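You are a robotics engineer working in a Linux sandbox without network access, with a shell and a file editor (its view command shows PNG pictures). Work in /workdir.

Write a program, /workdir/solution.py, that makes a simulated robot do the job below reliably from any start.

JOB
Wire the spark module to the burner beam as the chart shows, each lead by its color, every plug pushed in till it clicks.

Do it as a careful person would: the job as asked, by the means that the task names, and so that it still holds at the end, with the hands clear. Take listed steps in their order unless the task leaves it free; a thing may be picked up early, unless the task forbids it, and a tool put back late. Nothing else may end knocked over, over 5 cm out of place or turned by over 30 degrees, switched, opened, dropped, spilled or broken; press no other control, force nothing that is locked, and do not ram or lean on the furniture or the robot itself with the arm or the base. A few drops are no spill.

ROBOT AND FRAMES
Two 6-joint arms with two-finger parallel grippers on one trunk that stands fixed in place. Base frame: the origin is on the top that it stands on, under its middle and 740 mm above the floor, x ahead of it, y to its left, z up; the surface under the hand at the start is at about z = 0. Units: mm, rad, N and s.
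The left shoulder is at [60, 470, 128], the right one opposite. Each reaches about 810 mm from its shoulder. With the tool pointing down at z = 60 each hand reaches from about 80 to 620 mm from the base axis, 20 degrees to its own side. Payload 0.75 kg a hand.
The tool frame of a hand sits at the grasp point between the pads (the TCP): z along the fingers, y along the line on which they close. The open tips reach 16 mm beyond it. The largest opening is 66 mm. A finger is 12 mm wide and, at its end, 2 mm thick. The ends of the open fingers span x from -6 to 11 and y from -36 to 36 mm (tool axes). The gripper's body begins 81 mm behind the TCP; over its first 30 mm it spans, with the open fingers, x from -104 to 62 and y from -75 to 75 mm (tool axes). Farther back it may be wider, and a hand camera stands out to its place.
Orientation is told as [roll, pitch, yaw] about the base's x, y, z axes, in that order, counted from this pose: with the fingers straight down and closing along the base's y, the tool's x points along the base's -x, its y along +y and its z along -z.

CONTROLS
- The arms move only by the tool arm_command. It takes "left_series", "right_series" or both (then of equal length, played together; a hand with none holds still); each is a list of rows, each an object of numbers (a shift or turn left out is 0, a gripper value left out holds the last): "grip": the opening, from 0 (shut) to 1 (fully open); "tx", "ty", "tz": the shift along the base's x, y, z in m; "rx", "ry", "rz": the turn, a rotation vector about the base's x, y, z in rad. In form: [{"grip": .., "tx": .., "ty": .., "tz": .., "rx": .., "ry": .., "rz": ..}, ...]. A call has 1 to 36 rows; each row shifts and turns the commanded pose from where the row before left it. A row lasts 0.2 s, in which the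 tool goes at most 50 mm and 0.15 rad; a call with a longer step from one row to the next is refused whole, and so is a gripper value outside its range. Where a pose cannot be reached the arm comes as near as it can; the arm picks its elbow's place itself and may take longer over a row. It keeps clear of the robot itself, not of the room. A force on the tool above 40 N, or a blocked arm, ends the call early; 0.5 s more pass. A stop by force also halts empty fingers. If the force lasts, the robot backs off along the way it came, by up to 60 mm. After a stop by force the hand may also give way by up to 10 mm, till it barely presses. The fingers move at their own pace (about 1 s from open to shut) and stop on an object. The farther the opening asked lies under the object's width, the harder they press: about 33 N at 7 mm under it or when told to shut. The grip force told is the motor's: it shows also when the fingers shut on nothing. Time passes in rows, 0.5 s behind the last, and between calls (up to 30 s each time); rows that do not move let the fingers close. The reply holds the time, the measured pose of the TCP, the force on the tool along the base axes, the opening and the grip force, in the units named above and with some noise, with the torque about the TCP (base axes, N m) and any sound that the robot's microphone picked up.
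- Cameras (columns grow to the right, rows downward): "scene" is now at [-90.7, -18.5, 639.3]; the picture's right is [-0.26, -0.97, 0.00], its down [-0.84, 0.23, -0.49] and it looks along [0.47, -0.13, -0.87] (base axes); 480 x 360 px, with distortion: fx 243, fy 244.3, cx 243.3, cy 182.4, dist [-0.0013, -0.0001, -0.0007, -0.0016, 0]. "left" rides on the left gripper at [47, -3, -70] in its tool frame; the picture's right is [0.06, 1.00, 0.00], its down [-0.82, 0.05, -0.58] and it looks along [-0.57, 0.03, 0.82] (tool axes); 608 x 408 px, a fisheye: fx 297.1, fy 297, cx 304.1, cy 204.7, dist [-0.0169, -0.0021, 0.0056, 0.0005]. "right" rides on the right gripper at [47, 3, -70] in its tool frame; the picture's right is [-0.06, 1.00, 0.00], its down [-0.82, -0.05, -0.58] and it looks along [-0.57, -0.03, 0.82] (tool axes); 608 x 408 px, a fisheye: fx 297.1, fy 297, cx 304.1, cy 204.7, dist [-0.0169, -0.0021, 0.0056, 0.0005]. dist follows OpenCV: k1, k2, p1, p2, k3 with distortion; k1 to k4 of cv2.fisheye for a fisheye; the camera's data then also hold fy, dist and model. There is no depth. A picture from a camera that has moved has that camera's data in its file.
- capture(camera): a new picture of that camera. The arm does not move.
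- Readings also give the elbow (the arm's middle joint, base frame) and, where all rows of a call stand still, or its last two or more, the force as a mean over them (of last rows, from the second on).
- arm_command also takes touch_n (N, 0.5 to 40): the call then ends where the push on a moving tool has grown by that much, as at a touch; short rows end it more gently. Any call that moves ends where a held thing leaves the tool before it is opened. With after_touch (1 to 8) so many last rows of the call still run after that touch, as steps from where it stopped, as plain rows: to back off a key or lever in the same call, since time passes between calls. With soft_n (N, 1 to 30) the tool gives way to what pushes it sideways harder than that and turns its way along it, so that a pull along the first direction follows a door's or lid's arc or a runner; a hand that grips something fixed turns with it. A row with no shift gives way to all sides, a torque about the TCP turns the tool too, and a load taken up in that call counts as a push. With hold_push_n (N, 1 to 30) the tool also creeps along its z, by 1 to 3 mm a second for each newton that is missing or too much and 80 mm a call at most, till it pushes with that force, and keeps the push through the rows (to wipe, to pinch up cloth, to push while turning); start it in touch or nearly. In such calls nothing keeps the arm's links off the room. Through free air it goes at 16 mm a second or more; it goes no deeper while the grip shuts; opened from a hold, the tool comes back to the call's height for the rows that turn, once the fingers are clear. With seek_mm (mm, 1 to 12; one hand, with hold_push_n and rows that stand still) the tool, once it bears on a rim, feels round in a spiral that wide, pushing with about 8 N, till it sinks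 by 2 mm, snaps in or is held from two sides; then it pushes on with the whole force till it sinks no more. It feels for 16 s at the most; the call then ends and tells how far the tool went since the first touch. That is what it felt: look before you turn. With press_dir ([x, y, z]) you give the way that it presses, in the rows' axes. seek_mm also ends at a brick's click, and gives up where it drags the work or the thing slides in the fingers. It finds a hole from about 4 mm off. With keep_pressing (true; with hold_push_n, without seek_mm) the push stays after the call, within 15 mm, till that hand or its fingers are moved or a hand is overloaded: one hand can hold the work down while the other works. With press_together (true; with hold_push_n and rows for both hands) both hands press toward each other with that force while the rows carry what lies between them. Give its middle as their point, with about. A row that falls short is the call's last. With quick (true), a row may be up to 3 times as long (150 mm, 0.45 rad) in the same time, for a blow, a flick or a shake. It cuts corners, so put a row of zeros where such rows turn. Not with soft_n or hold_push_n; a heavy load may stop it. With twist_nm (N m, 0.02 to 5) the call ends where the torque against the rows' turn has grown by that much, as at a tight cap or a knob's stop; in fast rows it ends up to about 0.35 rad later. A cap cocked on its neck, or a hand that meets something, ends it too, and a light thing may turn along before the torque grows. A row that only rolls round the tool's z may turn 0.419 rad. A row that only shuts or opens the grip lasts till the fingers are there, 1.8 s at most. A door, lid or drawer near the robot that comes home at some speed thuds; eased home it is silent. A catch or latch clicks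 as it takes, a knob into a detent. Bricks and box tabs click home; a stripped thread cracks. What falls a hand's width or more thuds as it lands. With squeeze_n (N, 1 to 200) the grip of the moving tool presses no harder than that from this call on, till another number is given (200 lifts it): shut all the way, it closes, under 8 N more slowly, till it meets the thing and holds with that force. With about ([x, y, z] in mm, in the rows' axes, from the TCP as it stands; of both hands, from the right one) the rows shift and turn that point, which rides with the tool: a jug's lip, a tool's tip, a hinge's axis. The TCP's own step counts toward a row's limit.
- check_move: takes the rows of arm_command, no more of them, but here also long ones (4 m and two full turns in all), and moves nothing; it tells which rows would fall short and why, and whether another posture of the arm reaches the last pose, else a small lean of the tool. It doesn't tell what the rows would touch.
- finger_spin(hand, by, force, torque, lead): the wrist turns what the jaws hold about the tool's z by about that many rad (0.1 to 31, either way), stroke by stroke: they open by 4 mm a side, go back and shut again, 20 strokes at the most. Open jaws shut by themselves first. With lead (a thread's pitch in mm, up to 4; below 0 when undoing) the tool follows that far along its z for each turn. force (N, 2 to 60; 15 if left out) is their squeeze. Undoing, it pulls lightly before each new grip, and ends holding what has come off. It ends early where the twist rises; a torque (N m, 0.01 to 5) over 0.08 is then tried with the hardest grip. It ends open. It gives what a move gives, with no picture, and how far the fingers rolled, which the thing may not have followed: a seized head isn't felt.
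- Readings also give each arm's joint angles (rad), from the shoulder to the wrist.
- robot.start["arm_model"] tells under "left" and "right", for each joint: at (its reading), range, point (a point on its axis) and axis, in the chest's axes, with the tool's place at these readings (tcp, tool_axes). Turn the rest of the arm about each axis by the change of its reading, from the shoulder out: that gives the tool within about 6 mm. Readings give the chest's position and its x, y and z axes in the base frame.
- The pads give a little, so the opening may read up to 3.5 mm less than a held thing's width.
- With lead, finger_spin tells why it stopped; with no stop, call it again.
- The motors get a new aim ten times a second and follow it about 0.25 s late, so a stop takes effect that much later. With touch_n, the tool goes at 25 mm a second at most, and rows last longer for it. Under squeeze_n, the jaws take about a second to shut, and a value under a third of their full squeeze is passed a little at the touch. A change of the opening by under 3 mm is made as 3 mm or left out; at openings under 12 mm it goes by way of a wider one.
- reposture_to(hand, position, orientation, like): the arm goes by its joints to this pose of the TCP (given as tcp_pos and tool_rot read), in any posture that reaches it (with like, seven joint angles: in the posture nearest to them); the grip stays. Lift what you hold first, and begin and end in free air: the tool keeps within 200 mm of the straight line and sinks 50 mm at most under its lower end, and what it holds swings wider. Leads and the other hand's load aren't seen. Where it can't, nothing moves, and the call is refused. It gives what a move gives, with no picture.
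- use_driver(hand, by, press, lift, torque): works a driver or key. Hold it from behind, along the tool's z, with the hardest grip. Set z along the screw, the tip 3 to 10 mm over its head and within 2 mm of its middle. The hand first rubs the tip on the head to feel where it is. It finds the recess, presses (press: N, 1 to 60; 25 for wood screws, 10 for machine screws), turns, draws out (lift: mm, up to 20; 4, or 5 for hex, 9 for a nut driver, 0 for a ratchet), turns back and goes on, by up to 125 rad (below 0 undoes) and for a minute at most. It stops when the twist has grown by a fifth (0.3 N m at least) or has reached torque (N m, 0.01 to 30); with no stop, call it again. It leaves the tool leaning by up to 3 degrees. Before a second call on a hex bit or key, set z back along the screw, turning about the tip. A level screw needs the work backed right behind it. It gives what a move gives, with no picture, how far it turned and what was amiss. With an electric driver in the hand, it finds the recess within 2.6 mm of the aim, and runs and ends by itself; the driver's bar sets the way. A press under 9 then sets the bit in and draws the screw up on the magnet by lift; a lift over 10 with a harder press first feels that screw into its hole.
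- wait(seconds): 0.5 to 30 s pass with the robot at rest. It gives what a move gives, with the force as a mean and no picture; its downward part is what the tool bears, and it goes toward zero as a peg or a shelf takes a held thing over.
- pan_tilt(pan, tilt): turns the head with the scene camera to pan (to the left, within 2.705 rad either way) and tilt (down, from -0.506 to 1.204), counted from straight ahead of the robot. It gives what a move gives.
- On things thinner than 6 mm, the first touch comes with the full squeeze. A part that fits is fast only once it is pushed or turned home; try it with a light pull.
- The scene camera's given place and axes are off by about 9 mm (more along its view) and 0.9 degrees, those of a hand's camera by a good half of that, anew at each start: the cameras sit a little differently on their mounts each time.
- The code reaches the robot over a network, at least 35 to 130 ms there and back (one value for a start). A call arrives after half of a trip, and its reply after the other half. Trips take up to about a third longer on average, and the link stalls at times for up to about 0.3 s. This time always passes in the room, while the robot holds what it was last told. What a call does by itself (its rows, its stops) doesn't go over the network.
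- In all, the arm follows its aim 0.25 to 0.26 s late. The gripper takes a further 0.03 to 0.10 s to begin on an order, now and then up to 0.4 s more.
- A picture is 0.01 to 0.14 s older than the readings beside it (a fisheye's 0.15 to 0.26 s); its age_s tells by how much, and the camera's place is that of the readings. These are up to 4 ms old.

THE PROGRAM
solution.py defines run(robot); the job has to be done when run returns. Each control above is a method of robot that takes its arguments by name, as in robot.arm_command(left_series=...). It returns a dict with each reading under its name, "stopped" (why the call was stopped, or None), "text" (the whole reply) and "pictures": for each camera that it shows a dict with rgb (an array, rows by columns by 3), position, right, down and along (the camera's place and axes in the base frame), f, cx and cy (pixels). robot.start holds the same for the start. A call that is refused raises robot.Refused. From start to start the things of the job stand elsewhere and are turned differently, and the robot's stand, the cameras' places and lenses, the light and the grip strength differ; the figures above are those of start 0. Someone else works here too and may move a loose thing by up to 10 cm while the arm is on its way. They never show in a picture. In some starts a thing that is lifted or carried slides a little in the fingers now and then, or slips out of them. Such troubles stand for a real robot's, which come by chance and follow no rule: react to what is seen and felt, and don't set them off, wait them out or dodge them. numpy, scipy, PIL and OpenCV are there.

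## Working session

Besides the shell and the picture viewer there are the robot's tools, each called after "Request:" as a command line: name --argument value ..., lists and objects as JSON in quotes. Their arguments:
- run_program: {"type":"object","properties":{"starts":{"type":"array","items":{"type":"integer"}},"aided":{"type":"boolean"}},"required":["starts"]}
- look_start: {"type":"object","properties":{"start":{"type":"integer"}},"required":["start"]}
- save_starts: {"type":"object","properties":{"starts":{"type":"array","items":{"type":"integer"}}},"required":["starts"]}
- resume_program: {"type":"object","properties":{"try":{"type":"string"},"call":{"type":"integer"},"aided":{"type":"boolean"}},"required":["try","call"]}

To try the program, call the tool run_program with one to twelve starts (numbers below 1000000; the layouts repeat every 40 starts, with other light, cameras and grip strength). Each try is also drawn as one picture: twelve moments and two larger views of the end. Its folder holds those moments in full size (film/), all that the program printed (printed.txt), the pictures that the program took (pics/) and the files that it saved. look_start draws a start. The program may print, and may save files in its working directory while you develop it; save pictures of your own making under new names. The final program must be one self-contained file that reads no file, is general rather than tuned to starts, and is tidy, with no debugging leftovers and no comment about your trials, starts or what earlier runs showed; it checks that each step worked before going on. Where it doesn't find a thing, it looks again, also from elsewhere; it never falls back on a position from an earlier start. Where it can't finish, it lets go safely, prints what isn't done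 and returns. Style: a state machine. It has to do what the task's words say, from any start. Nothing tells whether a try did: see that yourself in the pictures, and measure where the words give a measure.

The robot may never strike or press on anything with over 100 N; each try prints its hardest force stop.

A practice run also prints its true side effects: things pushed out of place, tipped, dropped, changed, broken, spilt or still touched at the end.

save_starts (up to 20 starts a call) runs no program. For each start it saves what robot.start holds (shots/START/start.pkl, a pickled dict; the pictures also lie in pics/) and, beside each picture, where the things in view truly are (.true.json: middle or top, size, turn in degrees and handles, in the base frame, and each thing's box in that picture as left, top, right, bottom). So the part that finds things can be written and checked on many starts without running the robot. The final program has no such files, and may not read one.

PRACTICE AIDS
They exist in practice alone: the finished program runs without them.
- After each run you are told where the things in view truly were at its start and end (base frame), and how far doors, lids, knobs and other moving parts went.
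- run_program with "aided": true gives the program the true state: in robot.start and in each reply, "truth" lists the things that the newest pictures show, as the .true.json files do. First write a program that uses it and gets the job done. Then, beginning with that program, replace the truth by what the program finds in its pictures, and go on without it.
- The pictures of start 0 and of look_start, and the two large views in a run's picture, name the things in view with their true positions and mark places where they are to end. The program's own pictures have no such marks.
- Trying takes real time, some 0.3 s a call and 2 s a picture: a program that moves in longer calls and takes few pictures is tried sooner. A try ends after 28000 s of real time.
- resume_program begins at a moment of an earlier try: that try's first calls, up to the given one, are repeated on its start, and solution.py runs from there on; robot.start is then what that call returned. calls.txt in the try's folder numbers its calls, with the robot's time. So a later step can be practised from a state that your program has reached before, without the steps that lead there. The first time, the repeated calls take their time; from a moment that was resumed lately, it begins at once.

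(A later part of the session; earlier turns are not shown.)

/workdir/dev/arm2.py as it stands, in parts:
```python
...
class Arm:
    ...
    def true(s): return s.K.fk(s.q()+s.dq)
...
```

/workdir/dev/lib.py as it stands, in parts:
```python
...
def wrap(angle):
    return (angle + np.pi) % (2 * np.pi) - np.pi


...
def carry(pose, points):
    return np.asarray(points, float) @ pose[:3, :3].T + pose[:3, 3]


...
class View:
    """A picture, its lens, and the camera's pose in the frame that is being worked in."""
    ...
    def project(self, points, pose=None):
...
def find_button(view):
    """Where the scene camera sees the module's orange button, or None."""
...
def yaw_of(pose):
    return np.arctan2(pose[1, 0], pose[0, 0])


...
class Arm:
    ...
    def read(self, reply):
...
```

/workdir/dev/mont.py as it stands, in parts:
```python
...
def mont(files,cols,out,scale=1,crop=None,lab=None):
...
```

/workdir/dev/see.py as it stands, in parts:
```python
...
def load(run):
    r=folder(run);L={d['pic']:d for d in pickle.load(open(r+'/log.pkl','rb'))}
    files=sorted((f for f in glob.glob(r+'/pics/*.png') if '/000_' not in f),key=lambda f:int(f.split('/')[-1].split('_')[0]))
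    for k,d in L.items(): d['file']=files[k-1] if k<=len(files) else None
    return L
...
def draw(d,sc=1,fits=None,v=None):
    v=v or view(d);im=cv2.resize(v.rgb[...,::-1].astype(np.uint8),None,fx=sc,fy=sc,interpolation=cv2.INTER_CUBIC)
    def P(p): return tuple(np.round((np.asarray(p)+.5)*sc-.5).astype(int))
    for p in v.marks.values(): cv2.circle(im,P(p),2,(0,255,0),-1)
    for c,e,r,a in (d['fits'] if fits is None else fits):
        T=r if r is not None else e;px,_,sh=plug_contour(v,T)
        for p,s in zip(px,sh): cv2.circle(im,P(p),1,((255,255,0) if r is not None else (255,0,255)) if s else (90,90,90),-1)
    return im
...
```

View /workdir/v/a.png

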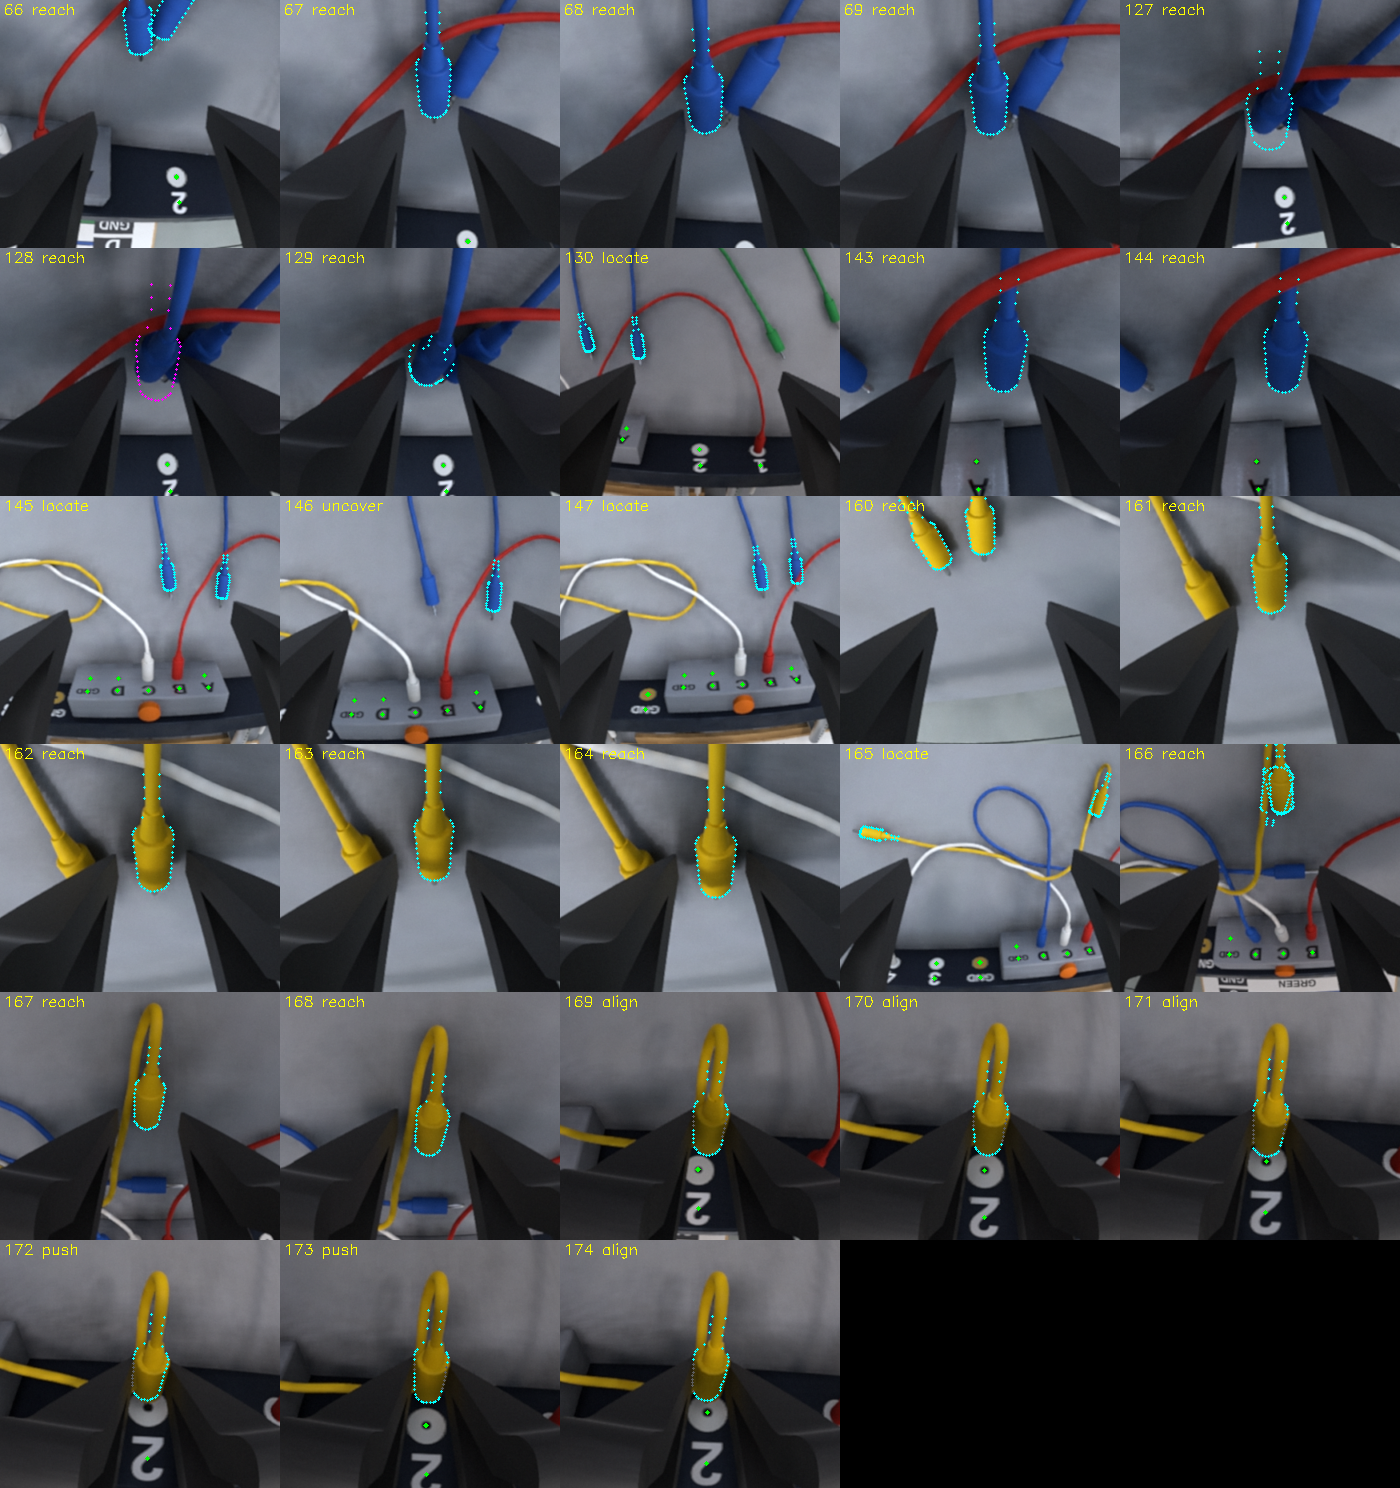

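```bash
cd /workdir/dev; ls ../shots/0 ../shots/0/pics; python - <<'E'
import json
d=json.load(open('/workdir/shots/0/pics/000_scene.true.json'))
for t in (d if isinstance(d,list) else d.get('things',d)): print(t)
E
cat mont.py
```

```text
../shots/0:
pics
start.pkl

../shots/0/pics:
000_left.json
000_left.png
000_left.true.json
000_right.json
000_right.png
000_right.true.json
000_scene.json
000_scene.png
000_scene.true.json
{'name': 'red lead', 'centre': [256.0, -71.0, 3.0], 'corners': [[194.0, -35.0, 2.0], [185.0, -87.0, 2.0], [344.0, -123.0, 6.0], [354.0, -44.0, 6.0]], 'top_z': 6.0, 'box': [214, 158, 247, 212]}
{'name': 'red plug', 'centre': [377.0, -47.0, 7.0], 'size': [13.0, 13.0, 50.0], 'yaw': -97.0, 'tilt': 90, 'foot_top_z': [0.0, 13.0], 'box': [212, 148, 216, 161]}
{'name': 'red plug', 'centre': [367.0, -126.0, 7.0], 'size': [13.0, 13.0, 50.0], 'yaw': -97.0, 'tilt': 90, 'foot_top_z': [0.0, 13.0], 'box': [237, 145, 242, 159]}
{'name': 'yellow lead', 'centre': [127.0, -283.0, 3.0], 'corners': [[216.0, -234.0, 6.0], [56.0, -266.0, 2.0], [59.0, -311.0, 2.0], [225.0, -313.0, 6.0]], 'top_z': 6.0, 'box': [287, 176, 336, 236]}
{'name': 'yellow plug', 'centre': [239.0, -232.0, 7.0], 'size': [13.0, 13.0, 50.0], 'yaw': -84.0, 'tilt': 90, 'foot_top_z': [0.0, 13.0], 'box': [281, 171, 289, 185]}
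{'name': 'yellow plug', 'centre': [248.0, -311.0, 7.0], 'size': [13.0, 13.0, 50.0], 'yaw': -84.0, 'tilt': 90, 'foot_top_z': [0.0, 13.0], 'box': [305, 163, 313, 177]}
{'name': 'blue lead', 'centre': [269.0, 55.0, 3.0], 'corners': [[361.0, 99.0, 6.0], [206.0, 83.0, 2.0], [203.0, 23.0, 2.0], [364.0, 19.0, 6.0]], 'top_z': 6.0, 'box': [168, 162, 205, 217]}
{'name': 'blue plug', 'centre': [384.0, 100.0, 7.0], 'size': [13.0, 13.0, 50.0], 'yaw': -88.0, 'tilt': 90, 'foot_top_z': [0.0, 13.0], 'box': [165, 156, 170, 169]}
{'name': 'blue plug', 'centre': [387.0, 19.0, 7.0], 'size': [13.0, 13.0, 50.0], 'yaw': -88.0, 'tilt': 90, 'foot_top_z': [0.0, 13.0], 'box': [190, 149, 196, 163]}
{'name': 'white lead', 'centre': [295.0, -246.0, 3.0], 'corners': [[215.0, -231.0, 2.0], [215.0, -263.0, 2.0], [372.0, -291.0, 6.0], [404.0, -218.0, 6.0]], 'top_z': 6.0, 'box': [263, 136, 299, 187]}
{'name': 'white plug', 'centre': [425.0, -228.0, 6.0], 'size': [13.0, 13.0, 50.0], 'yaw': -114.0, 'tilt': 90, 'foot_top_z': [0.0, 13.0], 'box': [262, 126, 267, 136]}
{'name': 'white plug', 'centre': [393.0, -300.0, 7.0], 'size': [13.0, 13.0, 50.0], 'yaw': -114.0, 'tilt': 90, 'foot_top_z': [0.0, 13.0], 'box': [287, 128, 291, 140]}
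{'name': 'green lead', 'centre': [199.0, 203.0, 3.0], 'corners': [[141.0, 247.0, 2.0], [125.0, 195.0, 2.0], [280.0, 141.0, 6.0], [300.0, 219.0, 6.0]], 'top_z': 6.0, 'box': [118, 196, 157, 258]}
{'name': 'green plug', 'centre': [322.0, 213.0, 7.0], 'size': [13.0, 13.0, 50.0], 'yaw': -104.0, 'tilt': 90, 'foot_top_z': [0.0, 13.0], 'box': [127, 181, 134, 196]}
{'name': 'green plug', 'centre': [303.0, 136.0, 7.0], 'size': [13.0, 13.0, 50.0], 'yaw': -104.0, 'tilt': 90, 'foot_top_z': [0.0, 13.0], 'box': [155, 180, 161, 196]}
import sys,cv2,numpy as np
def mont(files,cols,out,scale=1,crop=None,lab=None):
    ims=[]
    for i,f in enumerate(files):
        im=cv2.imread(f) if isinstance(f,str) else f.copy()
        if crop: im=im[crop[1]:crop[3],crop[0]:crop[2]]
        if scale!=1: im=cv2.resize(im,None,fx=scale,fy=scale,interpolation=cv2.INTER_CUBIC if scale>1 else cv2.INTER_AREA)
        im=im.copy()
        if lab: cv2.putText(im,str(lab[i]),(3,14),0,0.5,(0,255,255),1)
        ims.append(im)
    h=max(i.shape[0] for i in ims);w=max(i.shape[1] for i in ims)
    rows=(len(ims)+cols-1)//cols
    M=np.zeros((rows*h,cols*w,3),np.uint8)
    for i,im in enumerate(ims):
        M[i//cols*h:i//cols*h+im.shape[0],i%cols*w:i%cols*w+im.shape[1]]=im
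    cv2.imwrite(out,M)
```

```bash
cd /workdir/dev; cat > top.py <<'E'
from lib import *
import pickle,json
from mont import mont
ims=[]
for n in range(28):
    st=pickle.load(open(f'../shots/{n}/start.pkl','rb'));v=View(st['pictures']['scene']);b=find_button(v)
    xs=np.arange(60,-460,-2.4);ys=np.arange(440,-440,-2.4)
    P=np.stack(np.broadcast_arrays(xs[:,None]+b[0]-14,ys[None]+b[1],3.0),-1)
    px=v.project(P).astype(np.float32);im=cv2.remap(v.rgb[...,::-1].astype(np.uint8),px[...,0],px[...,1],cv2.INTER_CUBIC)
    def Q(x,y): return (int((440-y)/2.4),int((60-x)/2.4))
    C=dict(red=(0,0,255),yellow=(0,255,255),blue=(255,80,0),white=(255,255,255),green=(0,200,0))
    for t in json.load(open(f'../shots/{n}/pics/000_scene.true.json')):
        if t['name'].endswith('plug'):
            cv2.circle(im,Q(t['centre'][0]-b[0]+14,t['centre'][1]-b[1]),4,C[t['name'].split()[0]],1)
    for x in(-100,-200,-300): cv2.line(im,Q(x,440),Q(x,420),(0,0,0));cv2.line(im,Q(x,-440),Q(x,-420),(0,0,0))
    ims.append(im)
mont(ims,4,'../v/a.png',lab=list(range(28)))
E
python top.py
```

```text
Traceback (most recent call last):
  File "/workdir/dev/top.py", line 13, in <module>
    if t['name'].endswith('plug'):
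       ~^^^^^^^^
TypeError: string indices must be integers, not 'str'
```

View /workdir/v/a.png

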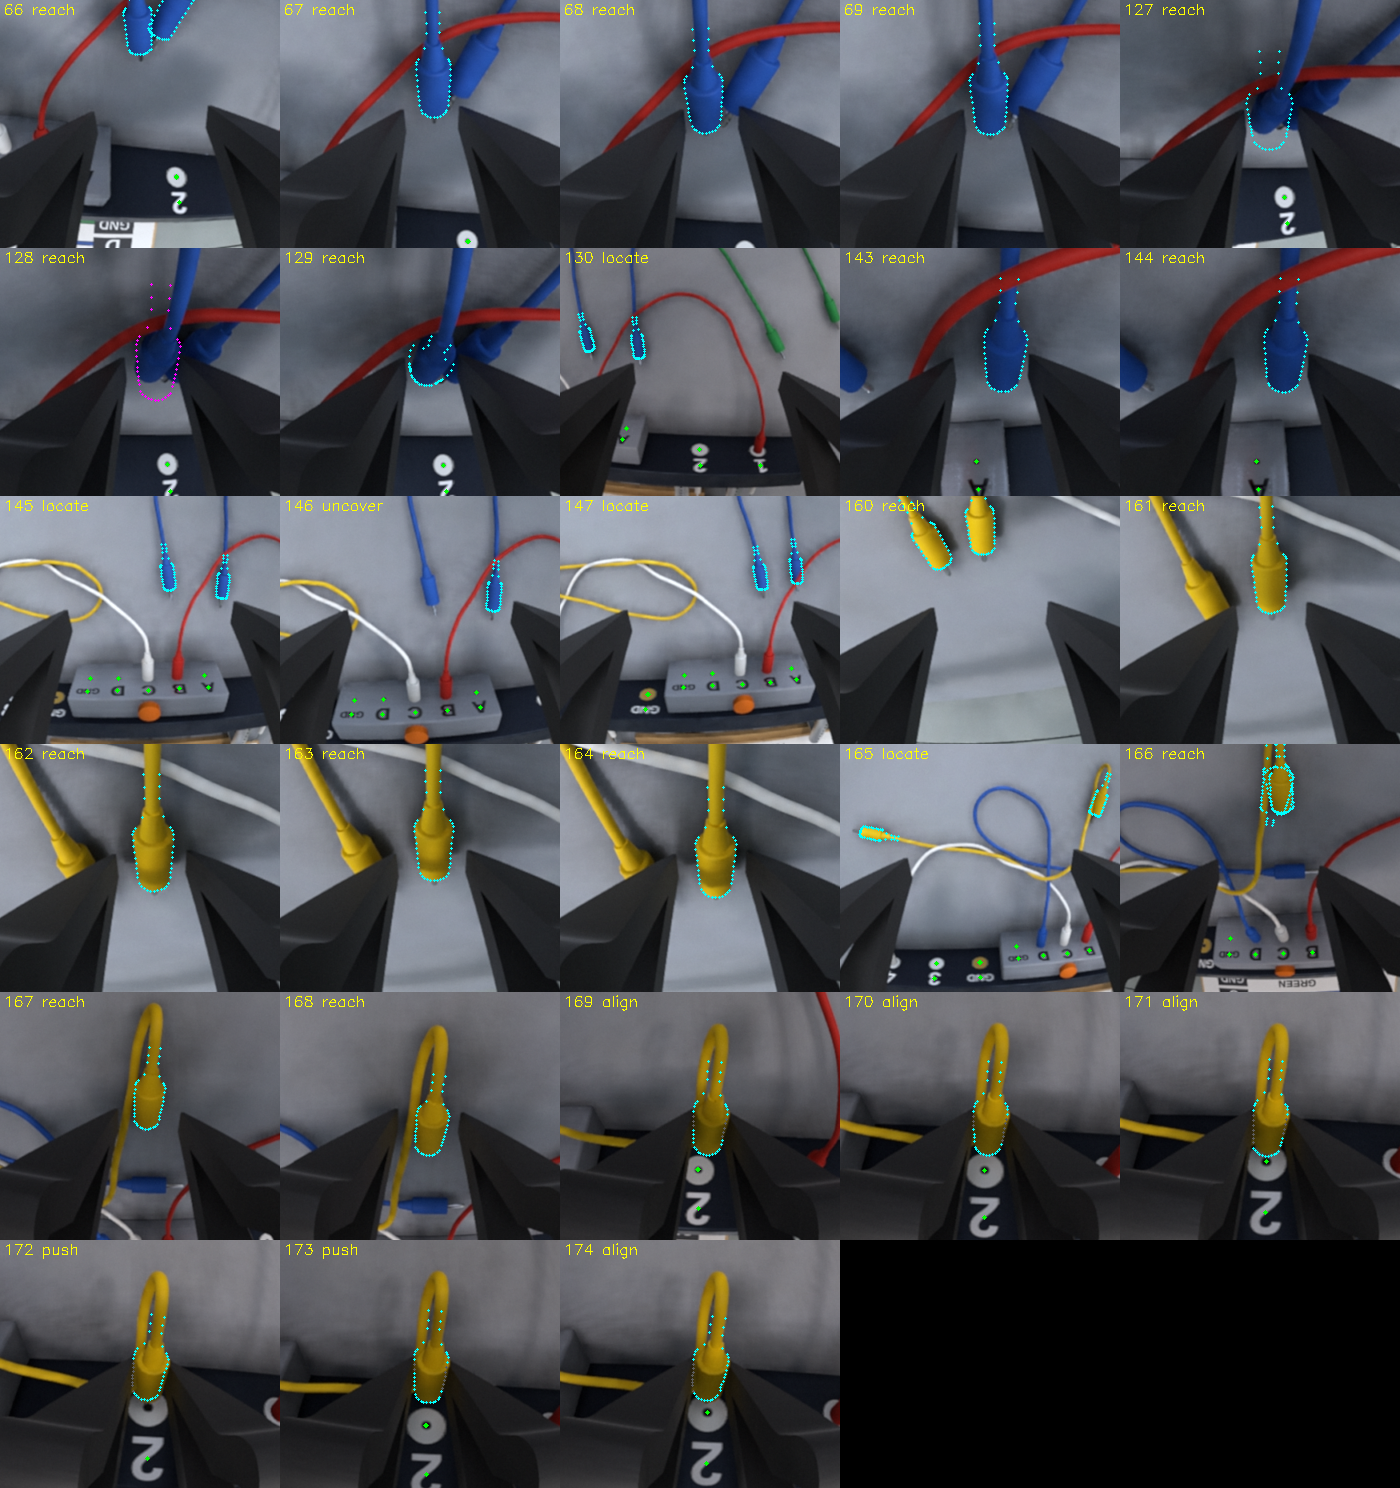

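```bash
cd /workdir/dev; python - <<'E'
s=open('top.py').read()
s=s.replace("for t in json.load(open(f'../shots/{n}/pics/000_scene.true.json')):","for t in [t for c in ('scene','left','right') for t in json.load(open(f'../shots/{n}/pics/000_{c}.true.json'))['things']]:\n        if t['name'].endswith('lead'): cv2.polylines(im,[np.int32([Q(p[0]-b[0]+14,p[1]-b[1]) for p in t['corners']])],True,C[t['name'].split()[0]],1)")
open('top.py','w').write(s)
E
python top.py
```

```text
(no output)
```

View /workdir/v/a.png

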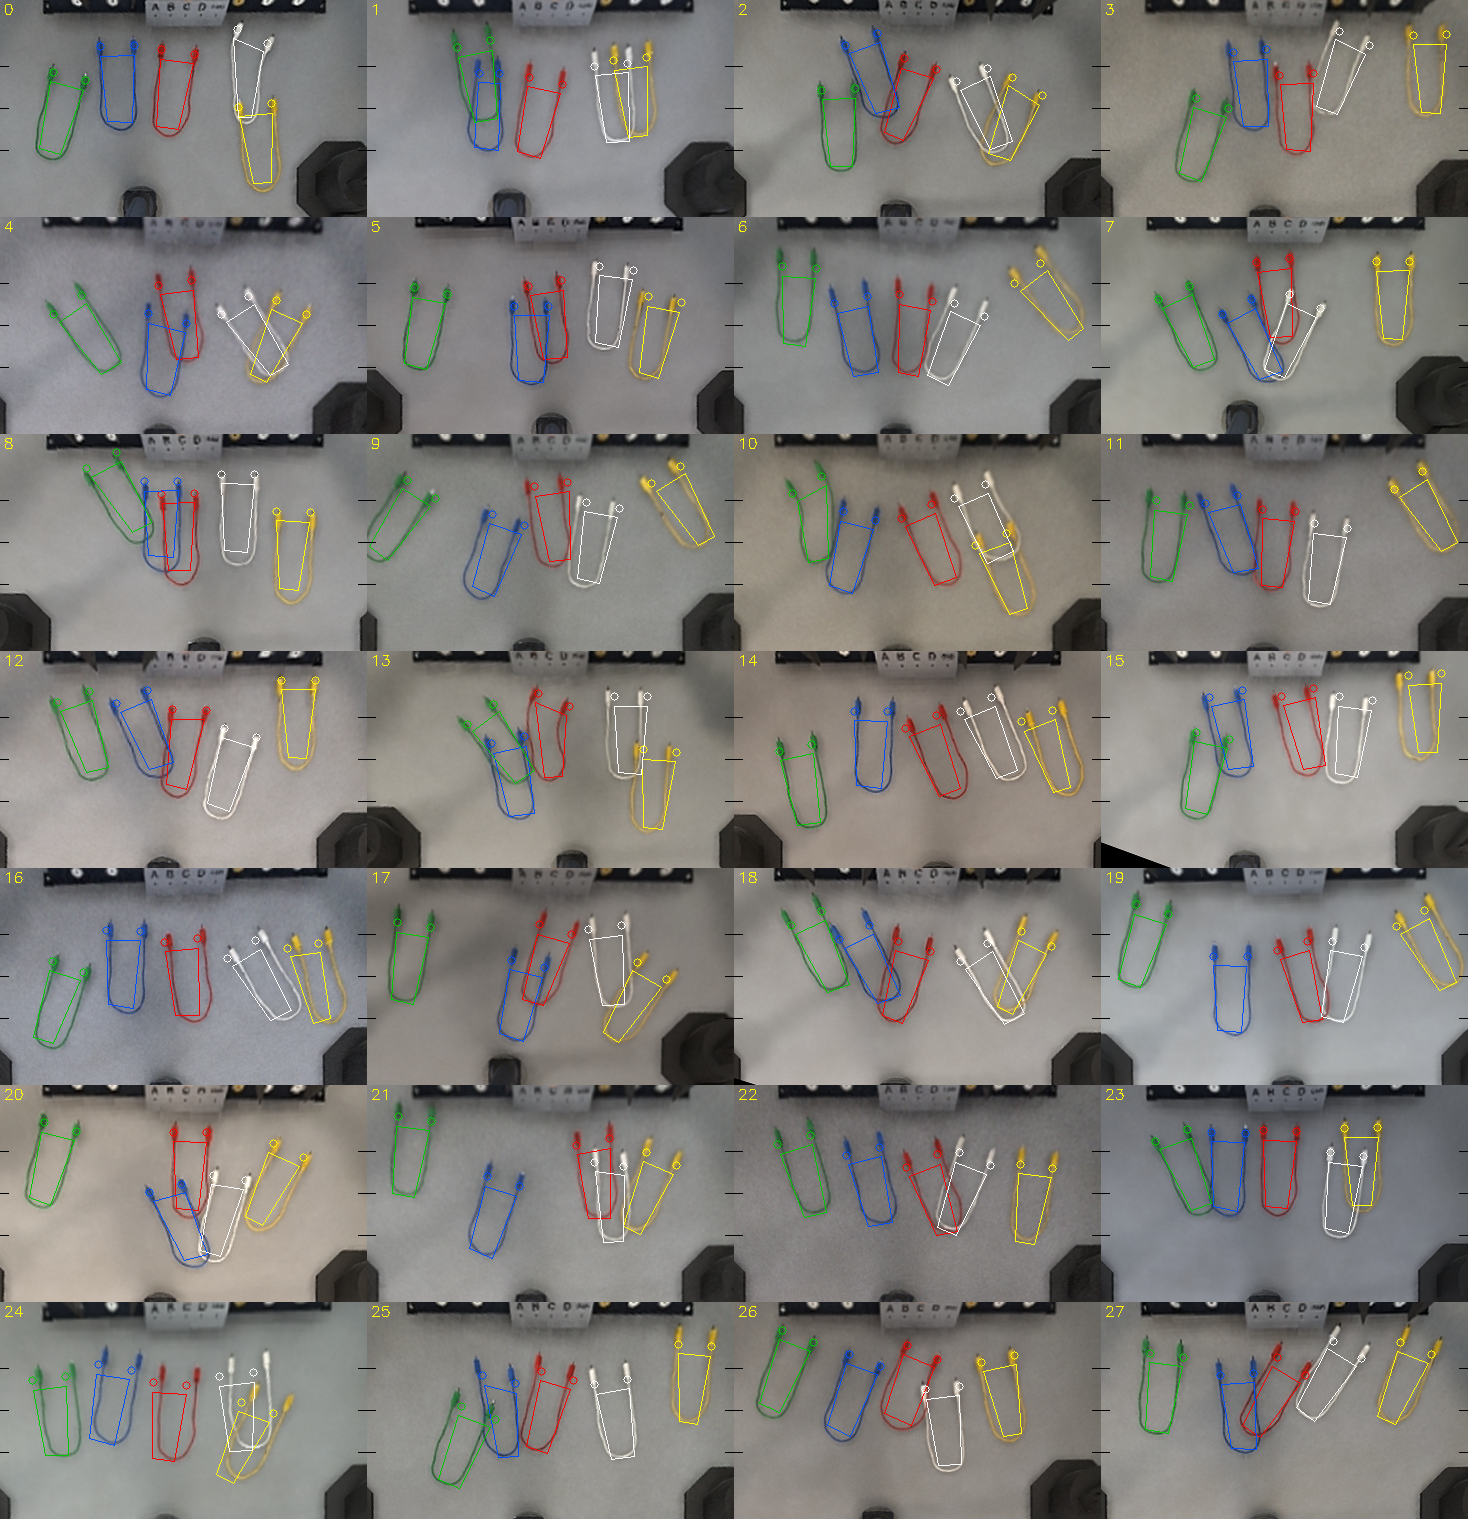

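```bash
cd /workdir/dev; grep -n "pic18[5-9]" -A4 ../runs/014_start4/trace.txt | cut -c1-330 | head -50; python - <<'E'
from see import *
L=load('14_4');M=load('14_1')
a=[(f'4:{k}',draw(L[k],.8)) for k in (17,25,26,33,34,42,159,184,185,186,188,189,197,198)]+[(f'1:{k}',draw(M[k],.8)) for k in (86,87,93,94,96,97,99,100,101,102)]
mont([i[:240] for k,i in a],3,'../v/a.png',lab=[k for k,i in a])
E
```

```text
828:   #490 pic185 r marks 9 jump [-0.1  0.  -0. ] cpu 1.7
829-     found yellow ['1.03 [-104.8 -145.4    2.5] y-68.0 r-17.1'] T[508.0, 115.0, 32.0] y-2 r1 T[382.0, -198.0, 7.0] y106 r0
830-PLAN yellow #490 sim 868 real 1057
831-   errand right 0.5 False [-104.8 -145.4    2.5] y-68.0 r-0.0 -> ('module', 'A') [-12.8  68.   32. ] y0.0 r0.0 roll 0.25
832-REACH yellow #490 sim 868 real 1058
--
834:   #492 pic186 r marks 3 jump [0.4 0.1 0.5] cpu 0.7
835-     found yellow ['1.10 [-106.2 -145.5    7.4] y-73.9 r-2.9'] T[508.0, 115.0, 32.0] y-2 r1 T[382.0, -198.0, 7.0] y106 r0
836-   #493 r mv [-106.5 -144.7   36.4] err [-3.5  0.3 -1.1] rot [-0.3  0.4 -0.3] F [-1.4 -1.3  3.1] w 26.6  st 0.00
837:   #494 pic187 r marks 0 jump [0. 0. 0.] cpu 0.2
838-     refit yellow [-106.2 -146.     6.8] y-74.2 r-1.7 d [ 0.5 -0.1 -0.6] T[508.0, 115.0, 32.0] y-2 r1 T[382.0, -198.0, 7.0] y106 r0
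839-   #495 r mv [-106.5 -145.    18.8] err [ 0.3 -0.7 -0.5] rot [-0.2  0.  -0.2] F [-2.4  0.1  7.2] w 26.3  st 0.00
840:   #496 pic188 r marks 0 jump [0. 0. 0.] cpu 0.1
841-     refit yellow [-107.  -146.     6.5] y-73.9 r-1.7 d [-0.2 -0.7 -0.2] T[508.0, 115.0, 32.0] y-2 r1 T[381.0, -198.0, 7.0] y106 r0
842-GRASP yellow #496 sim 879 real 1073
843-   #497 grip 0 -> 11.9 sq 30.2
844-ALIGN yellow #497 sim 882 real 1078
--
856:   #505 pic189 r marks 13 jump [ 0.1 -0.   0.1] cpu 1.8
857-     found yellow ['1.18 [-183.8  -92.2    7. ] y-113.8 r-5.7'] T[508.0, 115.0, 32.0] y-1 r1 T[303.0, -144.0, 7.0] y65 r0
858-PLAN yellow #505 sim 896 real 1114
859-   errand left 0.7 False [-183.8  -92.2    7. ] y-113.8 r-0.0 -> ('module', 'A') [-12.8  68.   32. ] y0.0 r0.0 roll 0.00
860-REACH yellow #505 sim 896 real 1115
```

View /workdir/v/a.png

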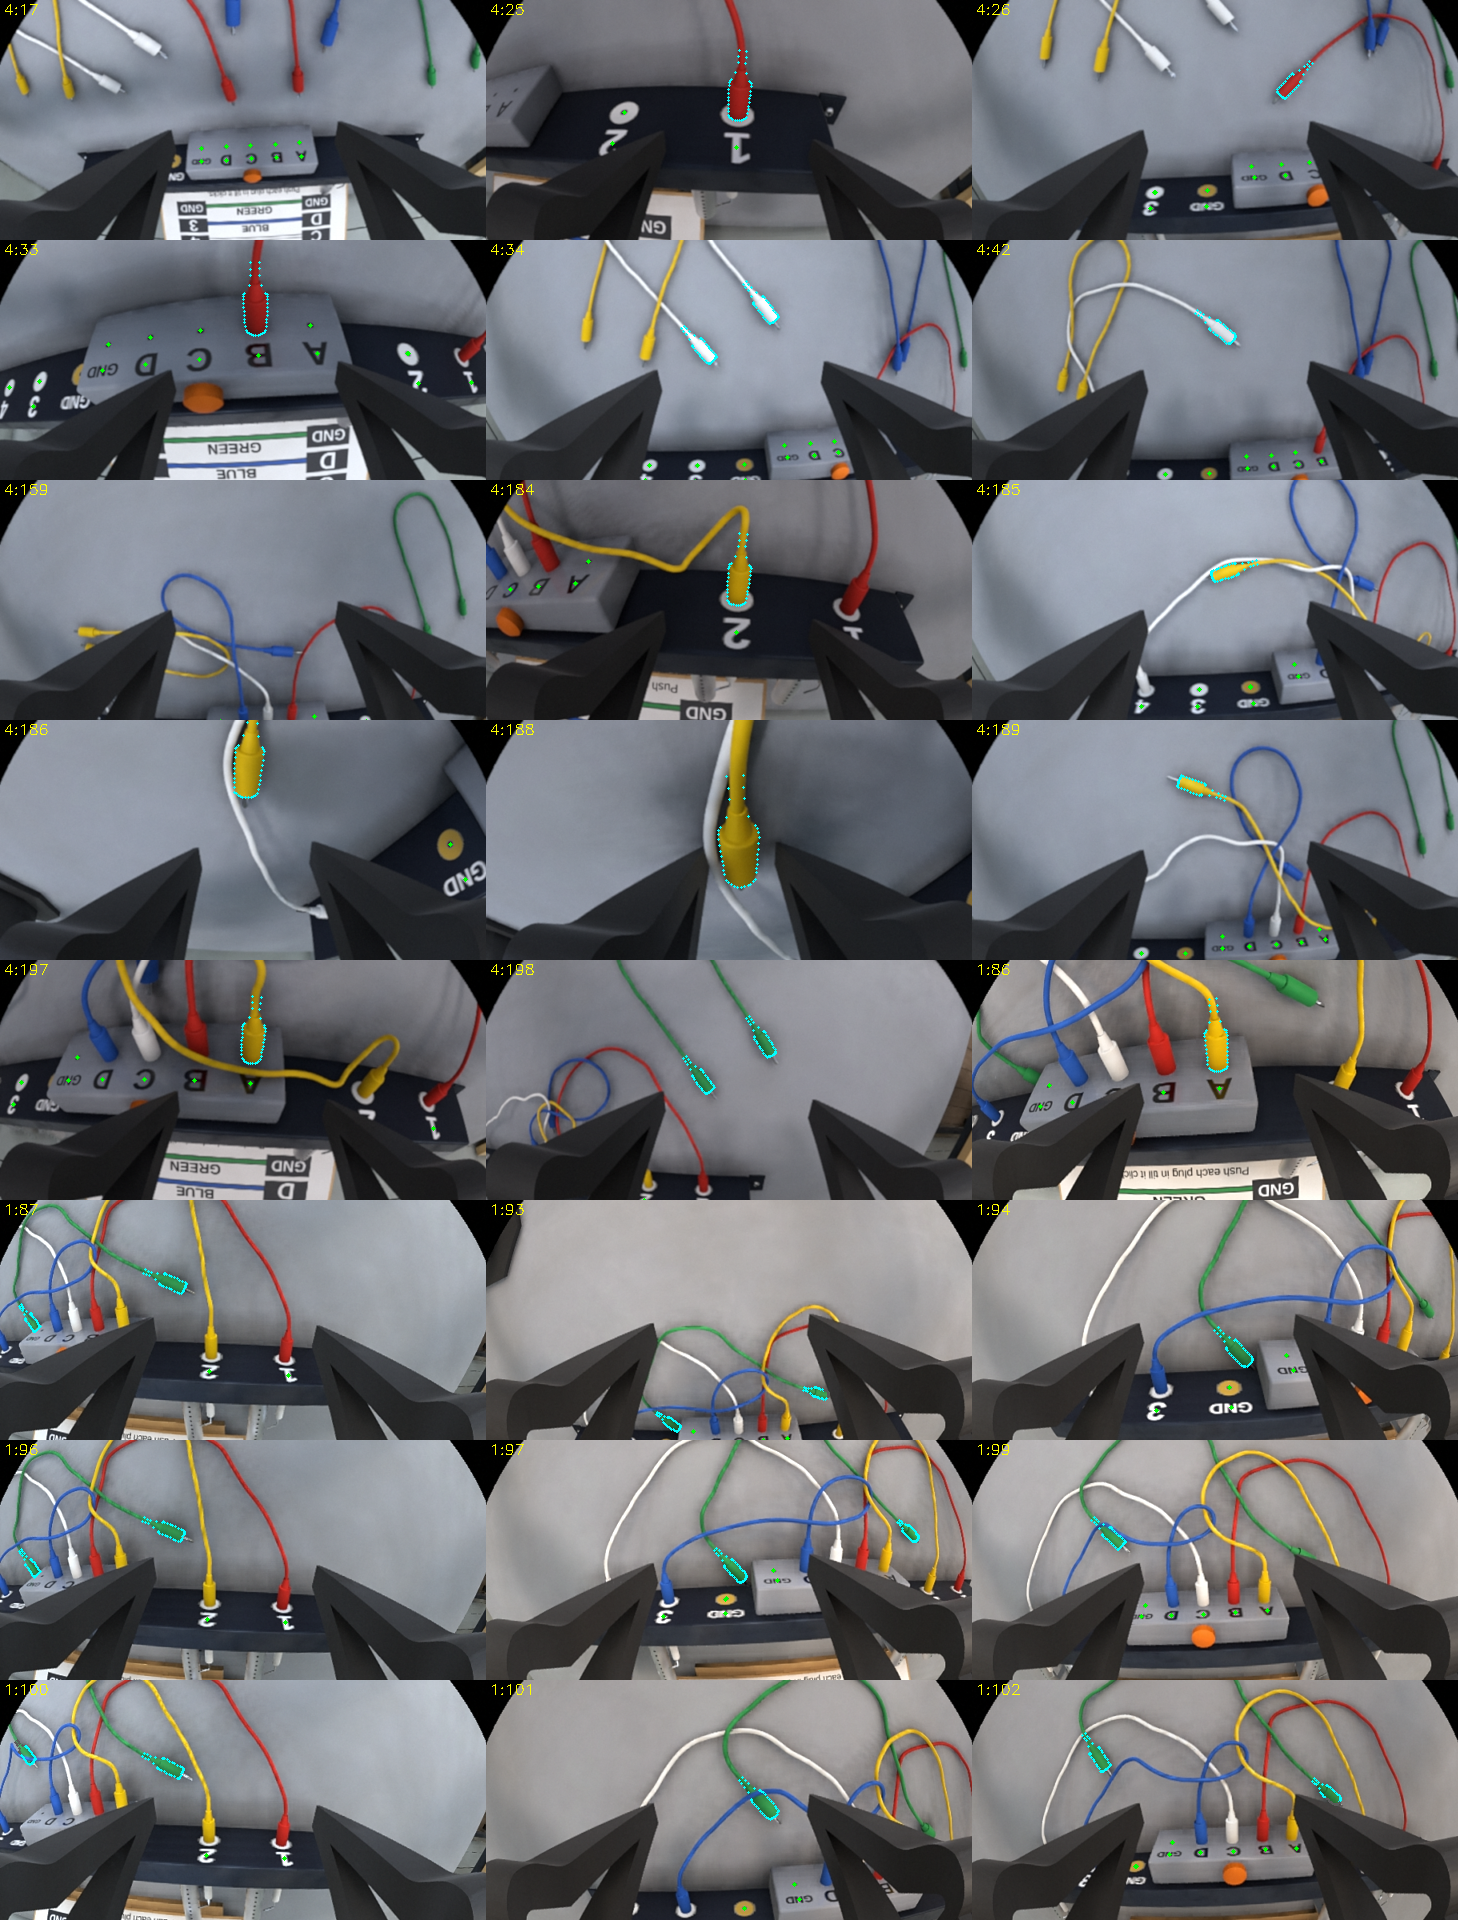

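```bash
cd /workdir/dev; ./build.sh >/dev/null 2>&1; cat build.sh; cat > ih.py <<'E'
"""in-hand fits against truth"""
from see import *
import json
def truthW(L):
    # true work frame from seated plugs is coarse; use the module's truth
    for d in L.values():
        for t in d['truth'] or []:
            if 'module' in t['name'] and 'yaw' in t: return t
def tplug(d,T):
    W=d['work'];best=None
    for t in d['truth'] or []:
        if t['name']==d['colour']+' plug':
            c=carry(inv(W),t['centre']);e=np.linalg.norm(c-T[:3,3])
            if best is None or e<best[0]: best=(e,c,t)
    if best is None or best[0]>15: return None
    t=best[2];yaw=np.degrees(wrap(np.radians(t['yaw']+90)-yaw_of(W)));r=t['tilt']-90
    if abs(yaw)>90: yaw=np.degrees(wrap(np.radians(yaw+180)));r=-r
    return best[1],yaw,r
if __name__=='__main__':
  for run in sys.argv[1:]:
    L=load(run);print(run,truthW(L),np.degrees(yaw_of(list(L.values())[-1]['work'])))
    prev=None
    for k,d in L.items():
        if d['state'] in('align','push') and d['fits']:
            c,e,r,a=d['fits'][0]
            if r is None: print(k,'NONE');continue
            t=tplug(d,r)
            if prev!=k-1: print();print(k,c,d['side'],end=': ')
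            prev=k
            if t: print(f"[y{np.degrees(yaw_of(r)):.0f}/{t[1]:.0f} r{np.degrees(np.arcsin(r[2,0])):.0f}/{t[2]:.0f}]",end=' ')
    print()
E
python ih.py 13_0 14_1 14_2 14_3 14_4
```

```text
#!/bin/bash
# build.sh [extra dev files]: the library goes to dev/lib.py, the program to solution.py
cd /workdir; cat src/p?_*.py > dev/lib.py
if [ $# -gt 0 ]; then if [ "$1" = final ]; then cp dev/lib.py solution.py; else cat dev/lib.py "$@" > solution.py; fi; fi
13_0 None -0.9129923048882409

22 red left: [y-1/-0 r0/0] [y0/1 r-1/0] [y-0/1 r-0/1] 
30 red right: [y-1/-0 r2/2] [y0/-0 r-0/0] [y0/-0 r-0/0] 
38 white right: [y0/-0 r1/1] [y0/-0 r0/0] [y0/-0 r-0/0] [y0/-0 r-0/0] 
47 white right: [y-0/-0 r1/1] 48 NONE

53 white right: [y-1/-0 r4/1] 54 NONE
59 NONE

64 white right: [y-0/-0 r1/0] 65 NONE

70 white right: [y-0/-0 r2/0] 71 NONE
76 NONE

81 white right: [y-1/-1 r1/0] 82 NONE

87 blue right: [y-1/-1 r2/1] [y0/1 r0/0] [y0/-0 r-1/-1] 
95 blue right: [y0/1 r3/2] [y-0/-0 r-1/-1] [y0/-0 r0/0] 
103 yellow right: [y-0/-0 r1/1] [y0/-0 r-0/0] [y1/-0 r1/0] [y0/-1 r-2/-1] 
112 yellow right: [y1/1 r2/3] [y-0/-0 r-0/1] [y-0/-0 r0/1] 
238 white right: [y1/1 r4/4] [y0/-0 r-0/0] [y0/-0 r-1/0] 
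263 green right: [y-1/-1 r3/3] [y0/-0 r0/0] [y0/-0 r-1/0] 
271 green right: [y0/-0 r4/3] [y-0/-0 r-0/0] [y0/-0 r-0/0] 
14_1 None 1.0975038238788972

21 red left: [y0/-1 r1/0] [y-0/-1 r-0/-1] [y0/-1 r-0/0] 
29 red right: [y-1/0 r1/1] [y0/1 r0/0] [y-0/1 r-1/-1] [y-0/1 r1/1] 
38 white right: [y-1/0 r1/0] [y0/1 r-0/0] [y0/1 r0/0] 
46 white right: [y-0/1 r0/0] [y-0/1 r-0/-1] [y-1/1 r-1/-1] 
54 blue right: [y0/1 r2/1] [y0/1 r-0/-1] [y0/1 r-1/-1] 
64 blue right: [y1/2 r1/-1] [y0/1 r0/-1] [y-0/1 r0/-1] 
74 yellow right: [y0/1 r5/0] [y0/-1 r0/-5] [y-0/-2 r2/-5] 77 NONE

83 yellow right: [y-0/0 r2/3] [y-0/1 r-0/0] [y0/1 r-0/0] 
106 green right: [y-0/1 r2/1] [y0/1 r1/-1] [y0/1 r-1/-2] 
114 green right: [y0/1 r3/2] [y-0/1 r-0/-1] [y0/1 r0/-1] 
14_2 None 0.41792250508197687

22 red left: [y-0/0 r2/1] [y0/0 r-1/-1] [y0/0 r-0/-1] 
30 red right: [y-1/-1 r-0/0] [y-1/-0 r0/1] [y0/-0 r-0/1] [y0/-0 r0/0] 
39 white right: [y-0/-0 r2/2] [y0/-0 r0/0] [y1/-0 r-2/-1] [y-1/-1 r-4/1] 
48 white right: [y-0/-0 r0/1] [y0/-0 r0/1] [y0/-0 r-0/0] 
56 blue right: [y-1/-1 r0/0] [y-0/-0 r-0/0] [y-0/-0 r-1/0] 
64 blue right: [y-1/-1 r-0/0] [y0/-0 r-0/0] [y-0/-0 r-0/0] [y-0/-0 r-0/0] 
73 green right: [y-1/-1 r2/1] [y1/1 r-2/-1] [y-0/-0 r1/1] [y0/1 r-1/-1] 
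82 green right: [y-0/-0 r1/1] [y0/-0 r-1/-1] [y-0/-0 r0/0] 
95 yellow left: [y-0/0 r1/0] [y0/3 r-0/-1] [y1/3 r-1/-1] [y1/-1 r-1/0] 
105 yellow right: [y-1/1 r2/2] [y1/1 r0/0] [y1/-0 r-1/-1] [y-0/-1 r-1/-1] [y-1/-1 r-0/0] [y0/-0 r0/0] [y-0/-0 r0/0] 
14_3 None 0.11397607638825638

22 red left: [y-0/-1 r1/1] [y-0/-1 r-0/0] [y-0/-1 r-0/0] 
32 red right: [y-0/-0 r1/0] [y-0/-0 r-1/0] [y0/1 r0/1] 
55 white right: [y1/1 r1/0] [y-0/-0 r-0/0] [y-0/-0 r0/0] 
63 white right: [y-1/-1 r2/0] [y-0/-0 r-0/-1] [y-1/-0 r-4/-1] [y0/2 r-1/3] [y-0/1 r-0/2] 
78 blue right: [y-1/-0 r1/-1] [y-0/-0 r-0/1] [y0/-0 r-1/0] [y-0/-0 r0/0] 
87 blue right: [y0/1 r-1/0] [y-0/1 r0/1] [y0/2 r0/1] [y-0/-0 r-0/0] 
101 green right: [y-1/-0 r2/1] [y0/-0 r-0/-1] [y0/-0 r-1/-1] 
109 green right: [y0/1 r-0/-1] [y0/-0 r-0/0] [y0/-0 r-0/0] 
128 yellow left: [y-0/-2 r2/1] [y1/0 r-3/-1] [y-1/-3 r-3/2] [y1/-3 r-1/4] [y-0/-4 r-1/4] [y-1/-5 r0/4] [y0/-3 r-1/4] [y0/-4 r-0/5] [y0/-4 r0/5] [y0/-4 r-1/4] [y-1/-4 r0/4] [y0/-3 r-1/4] [y0/-4 r-0/5] [y0/-3 r-0/5] [y1/-3 r-2/5] [y0/-5 r0/6] [y0/-4 r-0/6] [y1/-4 r-1/5] [y-0/-4 r-2/3] [y0/-5 r0/5] [y0/-5 r-0/5] [y0/-4 r-0/4] [y-0/-4 r-1/3] [y-1/-4 r-1/3] [y0/-4 r-1/4] [y0/-4 r0/4] [y1/-4 r-0/4] [y-0/-5 r0/5] 156 NONE

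161 yellow left: [y-0/-1 r1/1] [y0/-1 r-0/0] [y0/-1 r-0/0] 
169 yellow right: [y-1/3 r2/2] [y-0/1 r0/1] [y-0/1 r0/1] 
14_4 None 0.24950408521310122

22 red left: [y-0/-0 r1/0] [y-0/-0 r-1/-1] [y-0/-0 r-1/0] 
30 red right: [y-1/-1 r0/1] [y-0/0 r0/0] [y-0/0 r-0/0] 
38 white right: [y-1/-1 r3/2] [y-0/0 r-1/-1] [y0/0 r1/0] 
46 white right: [y0/0 r1/2] [y0/0 r0/1] [y0/0 r0/1] 
153 blue right: [y0/0 r2/0] [y-0/-1 r0/-3] [y-0/-1 r0/-3] [y0/0 r0/-3] 
169 yellow left: [y1/-0 r5/0] [y0/1 r-1/-5] [y-1/-0 r2/-4] [y-0/4 r-8/-7] [y2/4 r-4/-8] [y-2/-0 r-6/-4] 
181 yellow left: [y-0/-0 r0/0] [y1/-0 r-3/0] [y-0/-3 r-1/3] 
193 yellow left: [y-1/-13 r-3/3] [y0/-1 r0/0] [y-0/-3 r1/0] [y0/-7 r-1/1] 
209 green right: [y0/1 r9/9] [y-1/-1 r1/-1] [y-0/-1 r-1/-2] [y0/0 r-1/-1] 
218 green right: [y-0/0 r-0/0] [y0/0 r-1/-1] [y0/0 r0/0] 
234 blue right: [y-1/-1 r0/0] [y-0/0 r-0/0] [y0/0 r-0/0] 
```

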